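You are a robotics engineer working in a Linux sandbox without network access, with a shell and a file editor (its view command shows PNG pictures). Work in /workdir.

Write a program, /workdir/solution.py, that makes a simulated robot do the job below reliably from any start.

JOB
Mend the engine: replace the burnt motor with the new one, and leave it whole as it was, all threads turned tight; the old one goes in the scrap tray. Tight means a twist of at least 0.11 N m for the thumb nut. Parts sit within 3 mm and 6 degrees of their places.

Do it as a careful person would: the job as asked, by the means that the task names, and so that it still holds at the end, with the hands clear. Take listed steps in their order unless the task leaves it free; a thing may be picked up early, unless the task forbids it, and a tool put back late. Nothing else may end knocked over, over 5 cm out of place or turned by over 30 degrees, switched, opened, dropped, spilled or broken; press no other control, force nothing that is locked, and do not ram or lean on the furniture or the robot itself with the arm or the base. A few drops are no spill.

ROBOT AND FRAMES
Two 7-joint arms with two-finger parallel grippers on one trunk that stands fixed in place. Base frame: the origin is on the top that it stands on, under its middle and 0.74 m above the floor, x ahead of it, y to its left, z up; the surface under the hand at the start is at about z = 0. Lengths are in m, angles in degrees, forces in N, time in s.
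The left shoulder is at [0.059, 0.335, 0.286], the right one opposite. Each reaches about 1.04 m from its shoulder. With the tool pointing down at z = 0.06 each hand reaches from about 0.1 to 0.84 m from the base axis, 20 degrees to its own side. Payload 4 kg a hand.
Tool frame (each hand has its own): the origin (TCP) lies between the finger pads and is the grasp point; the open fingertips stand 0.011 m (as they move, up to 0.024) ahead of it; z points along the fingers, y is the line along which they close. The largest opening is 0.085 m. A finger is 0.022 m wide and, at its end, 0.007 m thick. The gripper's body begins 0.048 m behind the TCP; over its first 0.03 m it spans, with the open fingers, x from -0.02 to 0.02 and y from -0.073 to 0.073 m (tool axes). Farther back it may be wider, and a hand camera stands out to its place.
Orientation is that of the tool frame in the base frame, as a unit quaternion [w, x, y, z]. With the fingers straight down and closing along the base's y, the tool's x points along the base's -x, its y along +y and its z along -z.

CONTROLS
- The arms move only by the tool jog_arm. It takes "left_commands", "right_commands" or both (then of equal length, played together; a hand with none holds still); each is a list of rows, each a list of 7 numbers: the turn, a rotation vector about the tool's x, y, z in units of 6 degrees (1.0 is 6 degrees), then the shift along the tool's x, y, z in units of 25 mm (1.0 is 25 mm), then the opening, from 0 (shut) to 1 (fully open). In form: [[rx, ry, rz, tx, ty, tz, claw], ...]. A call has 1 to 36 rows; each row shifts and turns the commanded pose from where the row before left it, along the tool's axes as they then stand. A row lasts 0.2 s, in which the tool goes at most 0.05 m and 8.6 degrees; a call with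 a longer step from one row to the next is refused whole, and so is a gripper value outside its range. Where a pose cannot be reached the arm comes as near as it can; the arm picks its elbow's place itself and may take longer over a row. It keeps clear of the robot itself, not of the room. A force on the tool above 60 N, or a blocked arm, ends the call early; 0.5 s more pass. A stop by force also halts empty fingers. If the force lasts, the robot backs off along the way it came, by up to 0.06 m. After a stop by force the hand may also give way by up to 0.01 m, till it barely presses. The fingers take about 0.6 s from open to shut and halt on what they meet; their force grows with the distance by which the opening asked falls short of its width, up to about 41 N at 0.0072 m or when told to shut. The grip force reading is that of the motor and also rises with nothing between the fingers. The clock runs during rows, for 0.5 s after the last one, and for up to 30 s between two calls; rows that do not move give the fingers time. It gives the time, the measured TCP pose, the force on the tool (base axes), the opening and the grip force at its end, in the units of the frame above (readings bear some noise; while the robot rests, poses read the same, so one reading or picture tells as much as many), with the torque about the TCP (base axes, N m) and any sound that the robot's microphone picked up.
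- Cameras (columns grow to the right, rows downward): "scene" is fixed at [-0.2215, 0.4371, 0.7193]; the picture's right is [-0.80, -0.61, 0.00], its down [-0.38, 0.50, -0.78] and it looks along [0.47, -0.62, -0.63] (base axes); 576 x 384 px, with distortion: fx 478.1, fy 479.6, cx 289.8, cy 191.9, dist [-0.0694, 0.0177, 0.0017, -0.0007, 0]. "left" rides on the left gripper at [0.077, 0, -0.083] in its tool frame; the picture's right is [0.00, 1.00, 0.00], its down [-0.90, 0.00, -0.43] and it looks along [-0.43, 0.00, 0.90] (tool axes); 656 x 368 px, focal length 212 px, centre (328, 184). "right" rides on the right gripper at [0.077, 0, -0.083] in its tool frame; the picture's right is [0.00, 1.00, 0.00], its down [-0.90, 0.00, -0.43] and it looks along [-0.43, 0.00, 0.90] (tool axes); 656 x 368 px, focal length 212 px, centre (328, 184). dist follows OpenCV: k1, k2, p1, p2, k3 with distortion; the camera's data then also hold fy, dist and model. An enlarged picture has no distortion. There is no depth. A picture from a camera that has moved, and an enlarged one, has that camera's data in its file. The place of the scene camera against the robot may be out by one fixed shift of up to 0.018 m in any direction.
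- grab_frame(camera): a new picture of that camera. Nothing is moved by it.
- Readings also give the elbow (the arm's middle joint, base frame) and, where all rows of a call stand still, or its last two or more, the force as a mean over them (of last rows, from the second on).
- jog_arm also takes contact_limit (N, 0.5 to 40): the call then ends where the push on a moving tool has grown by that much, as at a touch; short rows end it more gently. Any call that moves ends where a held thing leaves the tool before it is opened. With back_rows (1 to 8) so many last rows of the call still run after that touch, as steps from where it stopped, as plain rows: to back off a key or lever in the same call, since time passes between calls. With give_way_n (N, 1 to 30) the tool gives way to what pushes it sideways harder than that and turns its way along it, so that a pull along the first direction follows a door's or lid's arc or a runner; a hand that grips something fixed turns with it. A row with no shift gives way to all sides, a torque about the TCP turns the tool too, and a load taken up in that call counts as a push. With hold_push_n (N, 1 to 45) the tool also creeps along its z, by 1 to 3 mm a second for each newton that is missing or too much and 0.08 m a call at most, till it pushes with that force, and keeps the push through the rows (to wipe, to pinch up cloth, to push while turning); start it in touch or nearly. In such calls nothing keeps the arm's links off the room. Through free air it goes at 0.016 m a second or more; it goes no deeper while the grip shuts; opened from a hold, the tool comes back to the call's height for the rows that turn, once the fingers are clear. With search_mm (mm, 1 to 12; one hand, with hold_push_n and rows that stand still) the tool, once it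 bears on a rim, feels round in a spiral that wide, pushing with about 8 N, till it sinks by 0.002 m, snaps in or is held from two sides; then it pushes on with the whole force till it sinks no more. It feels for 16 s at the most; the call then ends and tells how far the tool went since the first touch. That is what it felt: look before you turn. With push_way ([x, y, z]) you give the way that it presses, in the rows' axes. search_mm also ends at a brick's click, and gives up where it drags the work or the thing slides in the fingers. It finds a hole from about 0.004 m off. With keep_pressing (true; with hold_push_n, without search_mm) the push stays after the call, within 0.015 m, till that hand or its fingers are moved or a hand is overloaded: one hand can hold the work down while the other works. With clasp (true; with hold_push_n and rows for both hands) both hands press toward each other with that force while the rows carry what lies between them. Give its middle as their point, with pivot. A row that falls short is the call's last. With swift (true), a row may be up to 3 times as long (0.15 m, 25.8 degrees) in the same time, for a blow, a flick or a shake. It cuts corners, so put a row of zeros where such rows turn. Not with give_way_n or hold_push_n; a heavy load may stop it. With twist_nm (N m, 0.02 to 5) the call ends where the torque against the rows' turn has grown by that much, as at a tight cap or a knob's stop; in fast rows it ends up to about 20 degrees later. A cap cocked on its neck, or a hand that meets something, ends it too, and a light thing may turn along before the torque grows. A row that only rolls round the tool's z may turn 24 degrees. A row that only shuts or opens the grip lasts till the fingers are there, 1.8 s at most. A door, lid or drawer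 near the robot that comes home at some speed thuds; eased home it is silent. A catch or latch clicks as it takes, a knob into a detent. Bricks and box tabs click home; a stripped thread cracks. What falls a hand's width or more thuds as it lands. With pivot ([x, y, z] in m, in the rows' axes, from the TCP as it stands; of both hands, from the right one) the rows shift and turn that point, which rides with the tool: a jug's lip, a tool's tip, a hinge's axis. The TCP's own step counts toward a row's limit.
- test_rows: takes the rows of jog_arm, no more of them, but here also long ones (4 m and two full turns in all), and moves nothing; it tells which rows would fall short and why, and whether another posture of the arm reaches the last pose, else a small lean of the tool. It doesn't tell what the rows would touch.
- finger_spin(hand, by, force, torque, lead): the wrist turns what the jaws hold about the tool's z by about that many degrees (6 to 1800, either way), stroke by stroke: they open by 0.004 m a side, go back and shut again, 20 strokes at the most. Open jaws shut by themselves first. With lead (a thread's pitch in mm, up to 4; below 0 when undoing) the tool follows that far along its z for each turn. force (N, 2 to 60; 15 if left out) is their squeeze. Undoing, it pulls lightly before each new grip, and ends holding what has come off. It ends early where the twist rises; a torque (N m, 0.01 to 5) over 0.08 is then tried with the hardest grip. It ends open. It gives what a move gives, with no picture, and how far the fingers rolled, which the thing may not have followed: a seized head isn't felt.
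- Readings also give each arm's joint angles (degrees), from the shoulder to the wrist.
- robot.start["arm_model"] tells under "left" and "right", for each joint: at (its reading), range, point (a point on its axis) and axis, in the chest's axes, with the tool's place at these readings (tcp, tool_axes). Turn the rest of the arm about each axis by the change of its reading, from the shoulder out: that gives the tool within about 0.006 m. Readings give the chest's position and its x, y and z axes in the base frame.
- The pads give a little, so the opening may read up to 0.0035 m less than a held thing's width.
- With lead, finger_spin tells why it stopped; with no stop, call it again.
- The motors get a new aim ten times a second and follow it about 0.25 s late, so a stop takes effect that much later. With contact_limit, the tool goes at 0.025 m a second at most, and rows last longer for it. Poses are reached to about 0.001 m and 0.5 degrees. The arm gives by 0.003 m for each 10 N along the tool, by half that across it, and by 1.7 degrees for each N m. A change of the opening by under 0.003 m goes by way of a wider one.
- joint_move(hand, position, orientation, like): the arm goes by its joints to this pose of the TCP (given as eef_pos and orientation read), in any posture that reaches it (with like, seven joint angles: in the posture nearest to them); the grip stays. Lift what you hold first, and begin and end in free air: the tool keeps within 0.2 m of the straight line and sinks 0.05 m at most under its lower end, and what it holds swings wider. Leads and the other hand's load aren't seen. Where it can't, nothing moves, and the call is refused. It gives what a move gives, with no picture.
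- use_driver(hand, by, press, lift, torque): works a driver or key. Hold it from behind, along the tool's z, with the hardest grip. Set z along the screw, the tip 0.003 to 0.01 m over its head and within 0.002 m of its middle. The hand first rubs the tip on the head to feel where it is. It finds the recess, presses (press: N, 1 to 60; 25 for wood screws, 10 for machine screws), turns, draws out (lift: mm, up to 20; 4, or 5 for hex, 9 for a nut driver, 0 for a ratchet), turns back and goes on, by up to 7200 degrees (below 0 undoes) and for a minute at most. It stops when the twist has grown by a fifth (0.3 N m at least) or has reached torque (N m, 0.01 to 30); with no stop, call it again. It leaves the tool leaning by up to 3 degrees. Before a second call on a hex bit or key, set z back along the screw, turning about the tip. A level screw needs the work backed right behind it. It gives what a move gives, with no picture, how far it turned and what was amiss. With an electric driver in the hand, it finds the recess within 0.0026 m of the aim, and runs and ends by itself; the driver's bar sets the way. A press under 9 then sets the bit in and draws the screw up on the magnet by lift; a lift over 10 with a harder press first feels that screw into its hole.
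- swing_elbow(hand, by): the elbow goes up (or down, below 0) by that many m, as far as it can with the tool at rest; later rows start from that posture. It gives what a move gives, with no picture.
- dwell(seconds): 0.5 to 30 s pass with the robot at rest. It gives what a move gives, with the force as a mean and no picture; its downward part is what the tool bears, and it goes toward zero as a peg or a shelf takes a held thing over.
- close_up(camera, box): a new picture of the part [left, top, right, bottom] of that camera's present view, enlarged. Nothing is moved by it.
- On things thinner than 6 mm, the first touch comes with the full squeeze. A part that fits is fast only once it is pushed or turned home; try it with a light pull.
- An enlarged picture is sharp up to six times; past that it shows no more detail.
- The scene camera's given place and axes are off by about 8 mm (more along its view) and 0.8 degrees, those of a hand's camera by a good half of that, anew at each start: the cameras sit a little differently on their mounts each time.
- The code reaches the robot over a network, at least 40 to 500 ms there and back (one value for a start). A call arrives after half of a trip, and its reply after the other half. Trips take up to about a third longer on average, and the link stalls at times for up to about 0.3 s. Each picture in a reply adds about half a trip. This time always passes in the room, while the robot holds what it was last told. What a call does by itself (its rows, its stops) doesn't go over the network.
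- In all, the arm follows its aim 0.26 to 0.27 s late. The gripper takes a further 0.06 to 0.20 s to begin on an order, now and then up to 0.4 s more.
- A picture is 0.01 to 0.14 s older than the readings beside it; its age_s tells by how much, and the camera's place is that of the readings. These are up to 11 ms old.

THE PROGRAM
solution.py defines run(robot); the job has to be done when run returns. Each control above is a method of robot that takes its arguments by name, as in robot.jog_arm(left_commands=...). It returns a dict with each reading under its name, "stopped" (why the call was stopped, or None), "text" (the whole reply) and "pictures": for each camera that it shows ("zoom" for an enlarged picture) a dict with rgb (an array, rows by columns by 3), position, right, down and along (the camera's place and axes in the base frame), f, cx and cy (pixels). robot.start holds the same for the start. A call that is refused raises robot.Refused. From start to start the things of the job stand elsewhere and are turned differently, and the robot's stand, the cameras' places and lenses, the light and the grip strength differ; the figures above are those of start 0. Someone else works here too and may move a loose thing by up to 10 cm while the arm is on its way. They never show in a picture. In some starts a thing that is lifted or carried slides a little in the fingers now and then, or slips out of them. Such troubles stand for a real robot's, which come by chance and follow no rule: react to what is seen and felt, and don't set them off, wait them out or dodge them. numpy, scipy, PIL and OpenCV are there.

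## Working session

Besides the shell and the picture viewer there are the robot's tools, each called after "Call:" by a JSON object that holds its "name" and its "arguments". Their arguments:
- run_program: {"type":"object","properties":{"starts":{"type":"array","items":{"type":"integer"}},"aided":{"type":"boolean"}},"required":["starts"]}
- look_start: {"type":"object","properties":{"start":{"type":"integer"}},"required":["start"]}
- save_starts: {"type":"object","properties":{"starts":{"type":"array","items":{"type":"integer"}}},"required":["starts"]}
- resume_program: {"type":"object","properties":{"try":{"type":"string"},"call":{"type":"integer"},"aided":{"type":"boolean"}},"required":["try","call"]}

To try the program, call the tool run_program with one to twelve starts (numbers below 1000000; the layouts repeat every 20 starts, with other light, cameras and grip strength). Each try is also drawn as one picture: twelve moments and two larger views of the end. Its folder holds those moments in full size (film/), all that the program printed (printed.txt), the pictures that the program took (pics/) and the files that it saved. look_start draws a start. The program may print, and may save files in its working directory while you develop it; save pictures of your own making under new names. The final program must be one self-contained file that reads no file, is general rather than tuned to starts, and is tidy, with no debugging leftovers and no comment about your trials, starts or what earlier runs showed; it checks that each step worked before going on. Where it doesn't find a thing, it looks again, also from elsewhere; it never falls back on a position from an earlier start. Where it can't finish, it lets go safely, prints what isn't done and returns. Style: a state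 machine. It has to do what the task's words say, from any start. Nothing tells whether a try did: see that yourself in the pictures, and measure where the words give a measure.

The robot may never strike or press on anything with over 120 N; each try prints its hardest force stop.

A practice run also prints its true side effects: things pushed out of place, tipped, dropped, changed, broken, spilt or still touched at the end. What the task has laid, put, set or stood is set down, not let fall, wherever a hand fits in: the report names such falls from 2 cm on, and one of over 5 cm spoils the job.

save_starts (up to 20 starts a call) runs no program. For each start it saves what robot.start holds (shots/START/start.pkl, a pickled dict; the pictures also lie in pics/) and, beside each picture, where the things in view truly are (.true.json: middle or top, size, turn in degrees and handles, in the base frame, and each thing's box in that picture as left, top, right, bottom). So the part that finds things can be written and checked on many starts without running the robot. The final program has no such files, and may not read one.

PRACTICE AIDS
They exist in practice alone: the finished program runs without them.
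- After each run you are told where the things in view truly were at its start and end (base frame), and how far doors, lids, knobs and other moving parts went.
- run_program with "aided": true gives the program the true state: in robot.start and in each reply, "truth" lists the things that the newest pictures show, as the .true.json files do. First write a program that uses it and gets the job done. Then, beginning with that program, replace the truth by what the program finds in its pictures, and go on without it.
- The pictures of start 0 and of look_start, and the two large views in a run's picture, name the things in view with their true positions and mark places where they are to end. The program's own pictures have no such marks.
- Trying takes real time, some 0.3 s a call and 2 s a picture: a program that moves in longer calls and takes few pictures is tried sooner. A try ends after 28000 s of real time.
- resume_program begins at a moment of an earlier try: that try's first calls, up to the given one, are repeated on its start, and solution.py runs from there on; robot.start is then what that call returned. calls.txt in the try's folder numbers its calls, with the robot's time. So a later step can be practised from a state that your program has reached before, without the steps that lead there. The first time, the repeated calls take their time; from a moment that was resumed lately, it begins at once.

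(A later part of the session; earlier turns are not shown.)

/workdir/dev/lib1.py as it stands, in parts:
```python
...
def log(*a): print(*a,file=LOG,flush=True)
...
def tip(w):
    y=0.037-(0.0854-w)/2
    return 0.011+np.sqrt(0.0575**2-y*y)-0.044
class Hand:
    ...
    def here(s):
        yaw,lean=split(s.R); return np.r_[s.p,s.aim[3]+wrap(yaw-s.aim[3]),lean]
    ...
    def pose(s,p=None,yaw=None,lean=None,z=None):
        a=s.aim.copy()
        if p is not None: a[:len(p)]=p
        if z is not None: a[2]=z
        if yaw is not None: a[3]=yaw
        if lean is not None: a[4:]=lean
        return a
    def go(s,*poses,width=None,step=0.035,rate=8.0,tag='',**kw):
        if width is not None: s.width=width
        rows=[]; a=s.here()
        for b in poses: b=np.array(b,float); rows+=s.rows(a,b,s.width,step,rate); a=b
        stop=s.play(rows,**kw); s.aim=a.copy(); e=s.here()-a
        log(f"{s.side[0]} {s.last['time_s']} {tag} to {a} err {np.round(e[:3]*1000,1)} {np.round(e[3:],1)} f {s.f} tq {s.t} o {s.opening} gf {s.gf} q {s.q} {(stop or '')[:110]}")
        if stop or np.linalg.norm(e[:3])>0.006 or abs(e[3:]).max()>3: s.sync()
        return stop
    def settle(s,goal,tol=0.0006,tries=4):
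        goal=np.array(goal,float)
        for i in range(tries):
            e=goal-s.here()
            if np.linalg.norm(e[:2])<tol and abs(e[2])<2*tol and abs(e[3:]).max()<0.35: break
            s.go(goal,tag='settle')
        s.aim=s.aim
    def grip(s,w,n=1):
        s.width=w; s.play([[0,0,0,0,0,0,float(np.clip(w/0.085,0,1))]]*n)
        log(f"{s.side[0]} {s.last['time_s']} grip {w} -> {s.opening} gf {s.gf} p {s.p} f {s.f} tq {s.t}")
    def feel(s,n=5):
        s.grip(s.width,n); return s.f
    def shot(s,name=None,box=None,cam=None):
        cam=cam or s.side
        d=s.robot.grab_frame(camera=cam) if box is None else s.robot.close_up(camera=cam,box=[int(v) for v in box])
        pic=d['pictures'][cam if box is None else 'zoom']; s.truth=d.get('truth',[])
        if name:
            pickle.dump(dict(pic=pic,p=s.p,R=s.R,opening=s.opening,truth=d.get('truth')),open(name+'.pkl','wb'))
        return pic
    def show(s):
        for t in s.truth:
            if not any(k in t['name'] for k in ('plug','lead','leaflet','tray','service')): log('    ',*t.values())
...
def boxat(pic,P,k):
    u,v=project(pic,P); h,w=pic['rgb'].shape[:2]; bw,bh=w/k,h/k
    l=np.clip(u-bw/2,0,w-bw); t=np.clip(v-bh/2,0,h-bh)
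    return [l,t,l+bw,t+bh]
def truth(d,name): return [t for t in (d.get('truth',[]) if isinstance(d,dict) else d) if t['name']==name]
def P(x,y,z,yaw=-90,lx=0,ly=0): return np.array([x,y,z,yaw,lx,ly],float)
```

View /workdir/dev/m1.png

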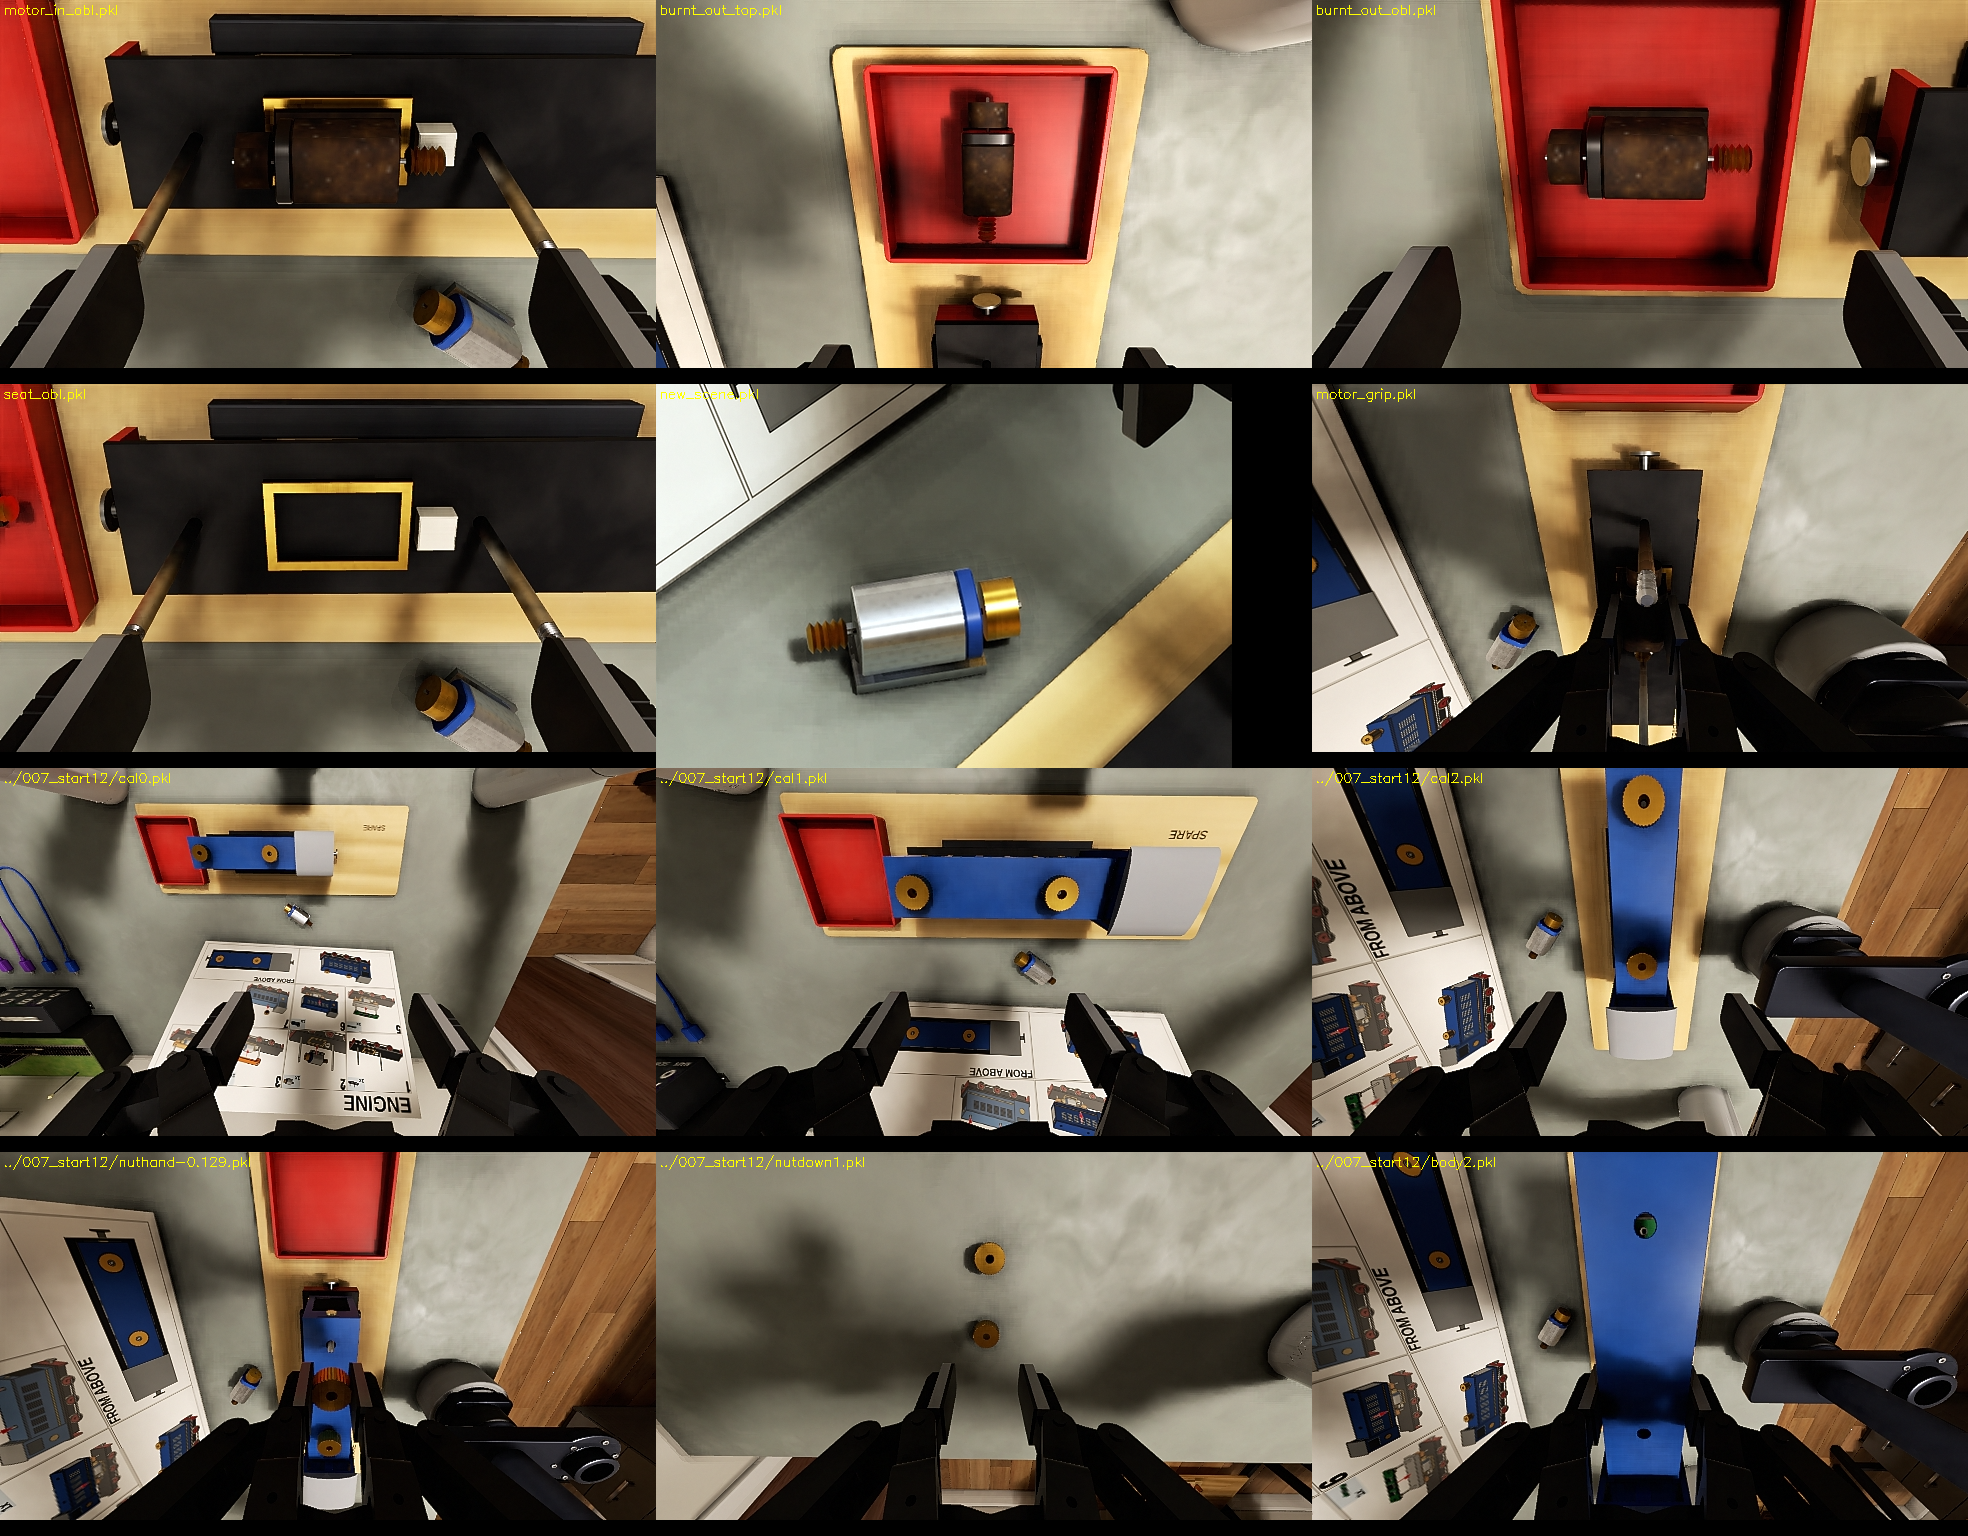

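```bash
cd /workdir/runs/008_start12; tail -4 calls.txt | cut -c1-200; tail -22 log.txt | cut -c1-250; grep -n "grip\b" log.txt | cut -c1-200 | head -40
```

```text
257 525.1 s grab_frame
258 525.4 s close_up
259 525.7 s grab_frame
260 525.9 s close_up
l 507.5  to [  0.18   -0.185   0.125 -90.      0.      0.   ] err [0.6 0.2 0.6] [-0.2 -0.1 -0.2] f [0.7 1.  0.5] tq [-0.04  0.    0.01] o 0.0855 gf 0.0 q [56.1, 45.3, -37.2, 83.5, 29.6, 61.0, -9.3] 
     new motor [0.297, -0.012, 0.013] [0.064, 0.024, 0.026] -126.0 0 [0.0, 0.026]
     ballast block [0.6, 0.36, 0.006] [0.116, 0.034, 0.012] -90.0 0 [0.0, 0.012]
     circuit board [0.519, 0.361, 0.006] [0.112, 0.03, 0.012] -90.0 0 [0.0, 0.012]
     engine body [0.445, 0.372, 0.042] [0.206, 0.056, 0.084] -92.0 0 [0.0, 0.084]
     burnt motor [0.181, -0.23, 0.026] [0.064, 0.024, 0.026] -90.0 0 [0.013, 0.039]
     engine chassis [0.18, -0.05, 0.062] [0.226, 0.056, 0.106] -89.0 0 [0.009, 0.115]
l 511.1  to [   0.18   -0.23    0.1  -180.      0.      0.  ] err [ 0.4 -0.2  0.6] [0.1 0.2 0.3] f [-0.5  0.3  1. ] tq [-0.02  0.03 -0.03] o 0.0855 gf 0.1 q [52.3, 59.5, -56.4, 73.5, 48.8, 71.8, 70.5] 
l 514.8  to [  0.18   -0.185   0.125 -90.      0.      0.   ] err [-0.8 -0.2 -0.6] [ 0.1 -0.1  0.1] f [-0.1  0.   0.7] tq [ 0.02 -0.01  0.02] o 0.0855 gf 0.0 q [55.8, 45.7, -38.0, 83.5, 30.1, 61.2, -10.1] 
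l 515.9  to [  0.18   -0.185   0.16  -90.      0.      0.   ] err [0.7 0.3 0.5] [ 0.  -0.1  0.1] f [ 0.5 -0.4 -0.3] tq [0.   0.   0.01] o 0.0855 gf 0.1 q [55.2, 43.2, -39.2, 80.9, 28.3, 65.8, -8.3] 
l 517.6  to [  0.18   -0.036   0.15  -90.      0.      0.   ] err [-1.2 -0.1  1.2] [ 0.  -0.2 -0. ] f [-0.1  0.2  0.1] tq [-0.04 -0.04 -0.01] o 0.0855 gf 0.0 q [40.3, 28.7, -44.0, 110.6, 25.5, 50.6, -7.3] 
     new motor [0.297, -0.012, 0.013] [0.064, 0.024, 0.026] -126.0 0 [0.0, 0.026]
     motor clamp [0.363, 0.432, 0.008] [0.112, 0.024, 0.015] -90.0 0 [0.0, 0.015]
     ballast block [0.6, 0.36, 0.006] [0.116, 0.034, 0.012] -90.0 0 [0.0, 0.012]
     circuit board [0.519, 0.361, 0.006] [0.112, 0.03, 0.012] -90.0 0 [0.0, 0.012]
     engine body [0.445, 0.372, 0.042] [0.206, 0.056, 0.084] -92.0 0 [0.0, 0.084]
     thumb nut [0.362, 0.329, 0.008] [0.022, 0.022, 0.016] 77.0 0 [0.0, 0.016]
     thumb nut [0.361, 0.269, 0.008] [0.022, 0.022, 0.016] 76.0 0 [0.0, 0.016]
     burnt motor [0.181, -0.23, 0.026] [0.064, 0.024, 0.026] -90.0 0 [0.013, 0.039]
     engine chassis [0.18, -0.05, 0.062] [0.226, 0.056, 0.106] -89.0 0 [0.009, 0.115]
l 521.2  to [   0.18    -0.081    0.125 -180.       0.       0.   ] err [1.8 0.  0.4] [-0.3  0.2 -0.2] f [-0.9  3.1  6.9] tq [0.06 0.01 0.  ] o 0.0856 gf 1.0 q [35.4, 45.8, -62.8, 103.7, 46.9, 61.3, 64.0] 
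l 524.9  to [  0.18   -0.036   0.15  -90.      0.      0.   ] err [-0.8  0.1 -1.6] [0.4 0.2 0.2] f [-0.3 -0.2 -0.5] tq [ 0.02 -0.01  0.  ] o 0.0851 gf 0.0 q [40.7, 29.1, -43.3, 110.4, 25.4, 50.7, -7.4] 
27:l 333.5 grip 0.05 -> 0.0504 gf 0.1 p [ 0.1798 -0.0815  0.1121] f [ 0.1 -0.5 -0.2] tq [ 0.01 -0.01 -0.04]
28:l 335.3 grip 0 -> 0.0299 gf 31.9 p [ 0.1798 -0.0815  0.1121] f [-0.1 -0.1 -0.4] tq [ 0.   -0.01  0.01]
29:l 336.6 grip 0 -> 0.0299 gf 32.3 p [ 0.1798 -0.0815  0.1121] f [ 0.  -1.1  0.7] tq [-0.02  0.    0.03]
32:l 342.2 grip 0 -> 0.0299 gf 32.0 p [ 0.1803 -0.0809  0.1485] f [-0.3  0.1  0. ] tq [ 0.   -0.01 -0.03]
44:l 353.1 grip 0 -> 0.0299 gf 32.0 p [0.5191 0.3602 0.0261] f [0.1 0.7 0.8] tq [ 0.05 -0.02 -0.02]
45:l 354.3 grip 0.045899999999999996 -> 0.0454 gf 0.1 p [0.5191 0.3602 0.0261] f [ 0.   0.  -1.3] tq [ 0.   -0.01 -0.01]
80:l 383.3 grip 0.054000000000000006 -> 0.0543 gf 0.1 p [ 0.1794 -0.0802  0.1006] f [1.3 0.3 0.4] tq [-0.01  0.03  0.01]
81:l 384.6 grip 0 -> 0.0338 gf 31.5 p [ 0.1796 -0.0803  0.1007] f [ 0.9  0.1 -1. ] tq [-0.01 -0.01 -0.01]
82:l 385.9 grip 0 -> 0.0338 gf 32.3 p [ 0.1796 -0.0803  0.1007] f [0.8 1.2 0.6] tq [-0.04  0.    0.03]
85:l 392.1 grip 0 -> 0.0338 gf 31.7 p [ 0.1794 -0.0807  0.1492] f [-1.1  0.3 -3. ] tq [ 0.01  0.   -0.04]
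97:l 403.1 grip 0 -> 0.0338 gf 31.5 p [0.6    0.3601 0.0268] f [ 0.4  0.1 -3.1] tq [-0.04 -0.03 -0.03]
98:l 404.4 grip 0.0498 -> 0.0496 gf 0.0 p [0.6001 0.3601 0.0269] f [0.2 0.4 0.4] tq [ 0.03 -0.01  0.  ]
134:l 434.7 grip 0.044 -> 0.044 gf 0.0 p [ 0.1803 -0.0811  0.0905] f [ 0.9 -0.6 -0.7] tq [0.01 0.01 0.  ]
135:l 436.0 grip 0 -> 0.0241 gf 31.9 p [ 0.1803 -0.0811  0.0904] f [0.1 0.6 0. ] tq [-0.01  0.02 -0.01]
136:l 437.3 grip 0 -> 0.0241 gf 32.2 p [ 0.1803 -0.0811  0.0904] f [0.9 0.8 0.7] tq [-0.02  0.   -0.02]
139:l 443.7 grip 0 -> 0.0241 gf 31.6 p [ 0.1807 -0.0825  0.149 ] f [0.1 0.4 0.7] tq [ 0.03 -0.01  0.01]
150:l 453.1 grip 0 -> 0.0241 gf 31.8 p [0.3628 0.4309 0.0398] f [0.8 1.4 0.8] tq [-0.02  0.   -0.01]
151:l 454.4 grip 0.0401 -> 0.0398 gf 0.2 p [0.3628 0.4309 0.0398] f [ 0.  -0.5  0. ] tq [ 0.   -0.01  0.04]
180:l 487.0 grip 0.044 -> 0.044 gf 0.1 p [ 0.1804 -0.0804  0.0743] f [ 0.3 -0.4 -0.5] tq [-0.01 -0.02  0.01]
181:l 488.9 grip 0 -> 0.0241 gf 31.5 p [ 0.1801 -0.0804  0.0745] f [ 0.8 -0.2  0.5] tq [-0.02 -0.01 -0.02]
182:l 490.1 grip 0 -> 0.0241 gf 31.8 p [ 0.1801 -0.0804  0.0745] f [0.7 0.4 0.1] tq [-0.03 -0.03  0.02]
185:l 497.3 grip 0 -> 0.0241 gf 32.3 p [ 0.178  -0.0806  0.149 ] f [ 0.5  0.7 -2.1] tq [0. 0. 0.]
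196:l 504.9 grip 0.04 -> 0.0402 gf 0.2 p [ 0.1805 -0.23    0.0447] f [ 0.3 -0.2 -0.2] tq [ 0.03 -0.02  0.01]
```

```bash
cd /workdir; cat > dev/e7.py <<'E'
def tr(L,name,near=None):
    L.shot(); t=truth(L.truth,name)
    return t[0] if near is None else min(t,key=lambda t:np.hypot(*(np.array(t['centre'][:2])-near)))
def take(L,name,x,y,tipz,w,yaw=-90,extra=0.016):
    z=tipz+tip(w)
    L.go(P(x,y,z+0.03,yaw),width=w+extra); L.settle(P(x,y,z+0.03,yaw),0.001,2)
    if L.go(P(x,y,z,yaw),contact_limit=6): raise SystemExit
    L.settle(P(x,y,z,yaw),0.0007,2); L.grip(0); L.feel(3); off=L.here()-P(x,y,z,yaw); log('OFF',off)
    L.go(L.pose(z=z+0.03),step=0.01); L.shot(name+'_held2'); L.show()
    return off
def lower(L,goal,z0,lim=5):
    L.go(P(goal[0],goal[1],z0,goal[3])); L.settle(P(goal[0],goal[1],z0,goal[3]),0.0005,4)
    s=L.go(goal,contact_limit=lim,step=0.003,tag='LOWER'); L.feel(4); return s
def carry(L,y): L.go(L.pose(z=0.2),P(0.3,L.aim[1],0.2),P(0.27,0.2,0.2),P(0.18,y,0.2))
def fetch(L,x,y): L.go(L.pose(z=0.2),P(0.27,0.2,0.2),P(0.3,y,0.2),P(x,y,0.2))
def run(robot):
    L=Hand(robot,'left'); y0=-0.05; y=y0-0.031
    c=[0.297,-0.012,0.013]
    for k,(yaw,dx,dy) in enumerate(((-126,0.077,0),(-126,0.04,0),(-126,0,0))):
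        a=np.radians(yaw); L.go(P(c[0]-dx*np.cos(a),c[1]-dx*np.sin(a),0.16,yaw),width=0.04)
        if k: L.go(L.pose(z=0.07))
        pic=L.shot(); L.shot('new%d'%k,boxat(pic,c,5 if k==0 else 3)); L.go(L.pose(z=0.16))
    off=take(L,'new',c[0],c[1],0.008,0.024,-126)
    pic=L.shot(); L.shot('new_heldz',boxat(pic,L.p+[0,0,-0.015],3))
    L.go(L.pose(z=0.17),P(0.18,y+0.001,0.17))
    z=0.051+tip(0.024)+off[2]
    lower(L,P(0.18,y+0.001,z-0.004,-89.5),z+0.012); log('expected',z); L.shot('seated_held'); L.show()
    L.grip(0.04); L.go(L.pose(z=0.15)); L.go(P(0.18,y+0.06,0.15)); pic=L.shot(); L.shot('seated',boxat(pic,[0.18,y,0.06],3)); L.show()
    for name,foot,w,grab,trials,at in (('motor clamp',0.059,0.024,0.007,[(0,0)],(0.363,0.432)),('ballast block',0.074,0.034,0.002,[(0.003,0),(0.0018,0),(0,0.003),(0,0.0018),(0,0)],(0.6,0.36)),('circuit board',0.086,0.03,0.002,[(0,0)],(0.519,0.361))):
        fetch(L,*at); t=tr(L,name); c=t['centre']
        off=take(L,name[:5],c[0],c[1],grab,w); carry(L,y); z=grab+tip(w)+off[2]
        for dx,dy in trials:
            log('TRIAL',dx,dy,'tips at',z+0.115,'seat',z+foot)
            lower(L,P(0.18+off[0]+dx,y+off[1]+dy,z+0.100,-89.5),z+0.120); L.shot('%s_on%.0f_%.0f'%(name[:5],dx*1e4,dy*1e4)); L.show()
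            if dx or dy: L.go(L.pose(z=z+0.12),step=0.003,contact_limit=8)
        L.go(L.pose(z=z+foot-0.004),contact_limit=6,step=0.003,tag='HOME'); L.feel(4)
        L.grip(w+0.016); L.go(L.pose(z=0.15)); L.go(P(0.18,y+0.06,0.15)); pic=L.shot(); L.shot(name[:5]+'_home',boxat(pic,[0.18,y,0.09],1.7)); L.show()
    fetch(L,0.445,0.372); t=tr(L,'engine body'); c=t['centre']
    L.go(P(c[0],c[1]+0.03,0.16),width=0.064); L.shot('body_top')
    off=take(L,'body',c[0],c[1]-0.002,0.103-0.043-tip(0.042),0.042,t['yaw'],0.022); carry(L,y0); z=0.06+off[2]
    L.shot('body_above')
    log('TRIAL body','seat',z+0.043)
    lower(L,P(0.18+off[0],y0+off[1],z+0.039,-89.5),z+0.118,6); L.shot('body_on'); L.show()
    L.grip(0.07); L.go(L.pose(z=0.16)); L.go(P(0.18,y0+0.03,0.17)); pic=L.shot(); L.shot('body_home',boxat(pic,[0.18,y,0.11],1.5)); L.show()
    print('done')
E
cat dev/lib1.py dev/e7.py > solution.py
```

```text
(no output)
```

Call:
{"name": "resume_program", "arguments": {"try": "008_start12", "call": 260, "aided": true}}

```text
start 12: the program ran to its end; ended at 669 s after 120 calls; force stops 0; side effects: engine shell is still touched; picture: runs/009_start12/film.png
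truly, at the start (base frame, m): new motor middle [0.297, -0.012, 0.013], turned -126.0 degrees; engine body middle [0.18, -0.048, 0.085], turned -90.0 degrees; thumb nut middle [0.18, -0.033, 0.114], turned -90.0 degrees; thumb nut middle [0.18, -0.129, 0.114], turned -90.0 degrees; scrap tray inside top [0.18, -0.23, 0.013], turned -90.0 degrees; engine leaflet middle [0.465, -0.019, 0.133], turned -93.0 degrees; blue plug middle [0.426, -0.555, 0.007], turned -90.0 degrees; blue plug middle [0.426, -0.609, 0.007], turned -90.0 degrees; purple plug middle [0.426, -0.661, 0.007], turned -90.0 degrees; blue lead middle [0.301, -0.582, 0.003]; purple plug middle [0.426, -0.715, 0.007], turned -90.0 degrees; purple lead middle [0.301, -0.688, 0.003]; green plug middle [0.427, -0.767, 0.007], turned -90.0 degrees; green plug middle [0.427, -0.821, 0.007], turned -90.0 degrees; green lead middle [0.301, -0.794, 0.003]
truly, at the end (base frame, m): new motor middle [0.18, -0.08, 0.056], turned -89.0 degrees; motor clamp middle [0.181, -0.081, 0.066], turned -89.0 degrees; ballast block middle [0.18, -0.081, 0.08], turned -89.0 degrees; circuit board middle [0.519, 0.361, 0.006], turned -90.0 degrees; engine body middle [0.447, 0.372, 0.042], turned -93.0 degrees; thumb nut middle [0.362, 0.329, 0.008], turned 77.0 degrees; thumb nut middle [0.361, 0.269, 0.008], turned 76.0 degrees; burnt motor middle [0.181, -0.229, 0.026], turned -90.0 degrees; scrap tray inside top [0.18, -0.23, 0.013], turned -90.0 degrees; blue plug middle [0.426, -0.555, 0.007], turned -90.0 degrees; engine leaflet middle [0.465, -0.019, 0.133], turned -93.0 degrees; blue plug middle [0.426, -0.609, 0.007], turned -90.0 degrees; blue lead middle [0.301, -0.582, 0.003]; purple plug middle [0.426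, -0.661, 0.007], turned -90.0 degrees; purple lead middle [0.301, -0.688, 0.003]; purple plug middle [0.426, -0.715, 0.007], turned -90.0 degrees
```

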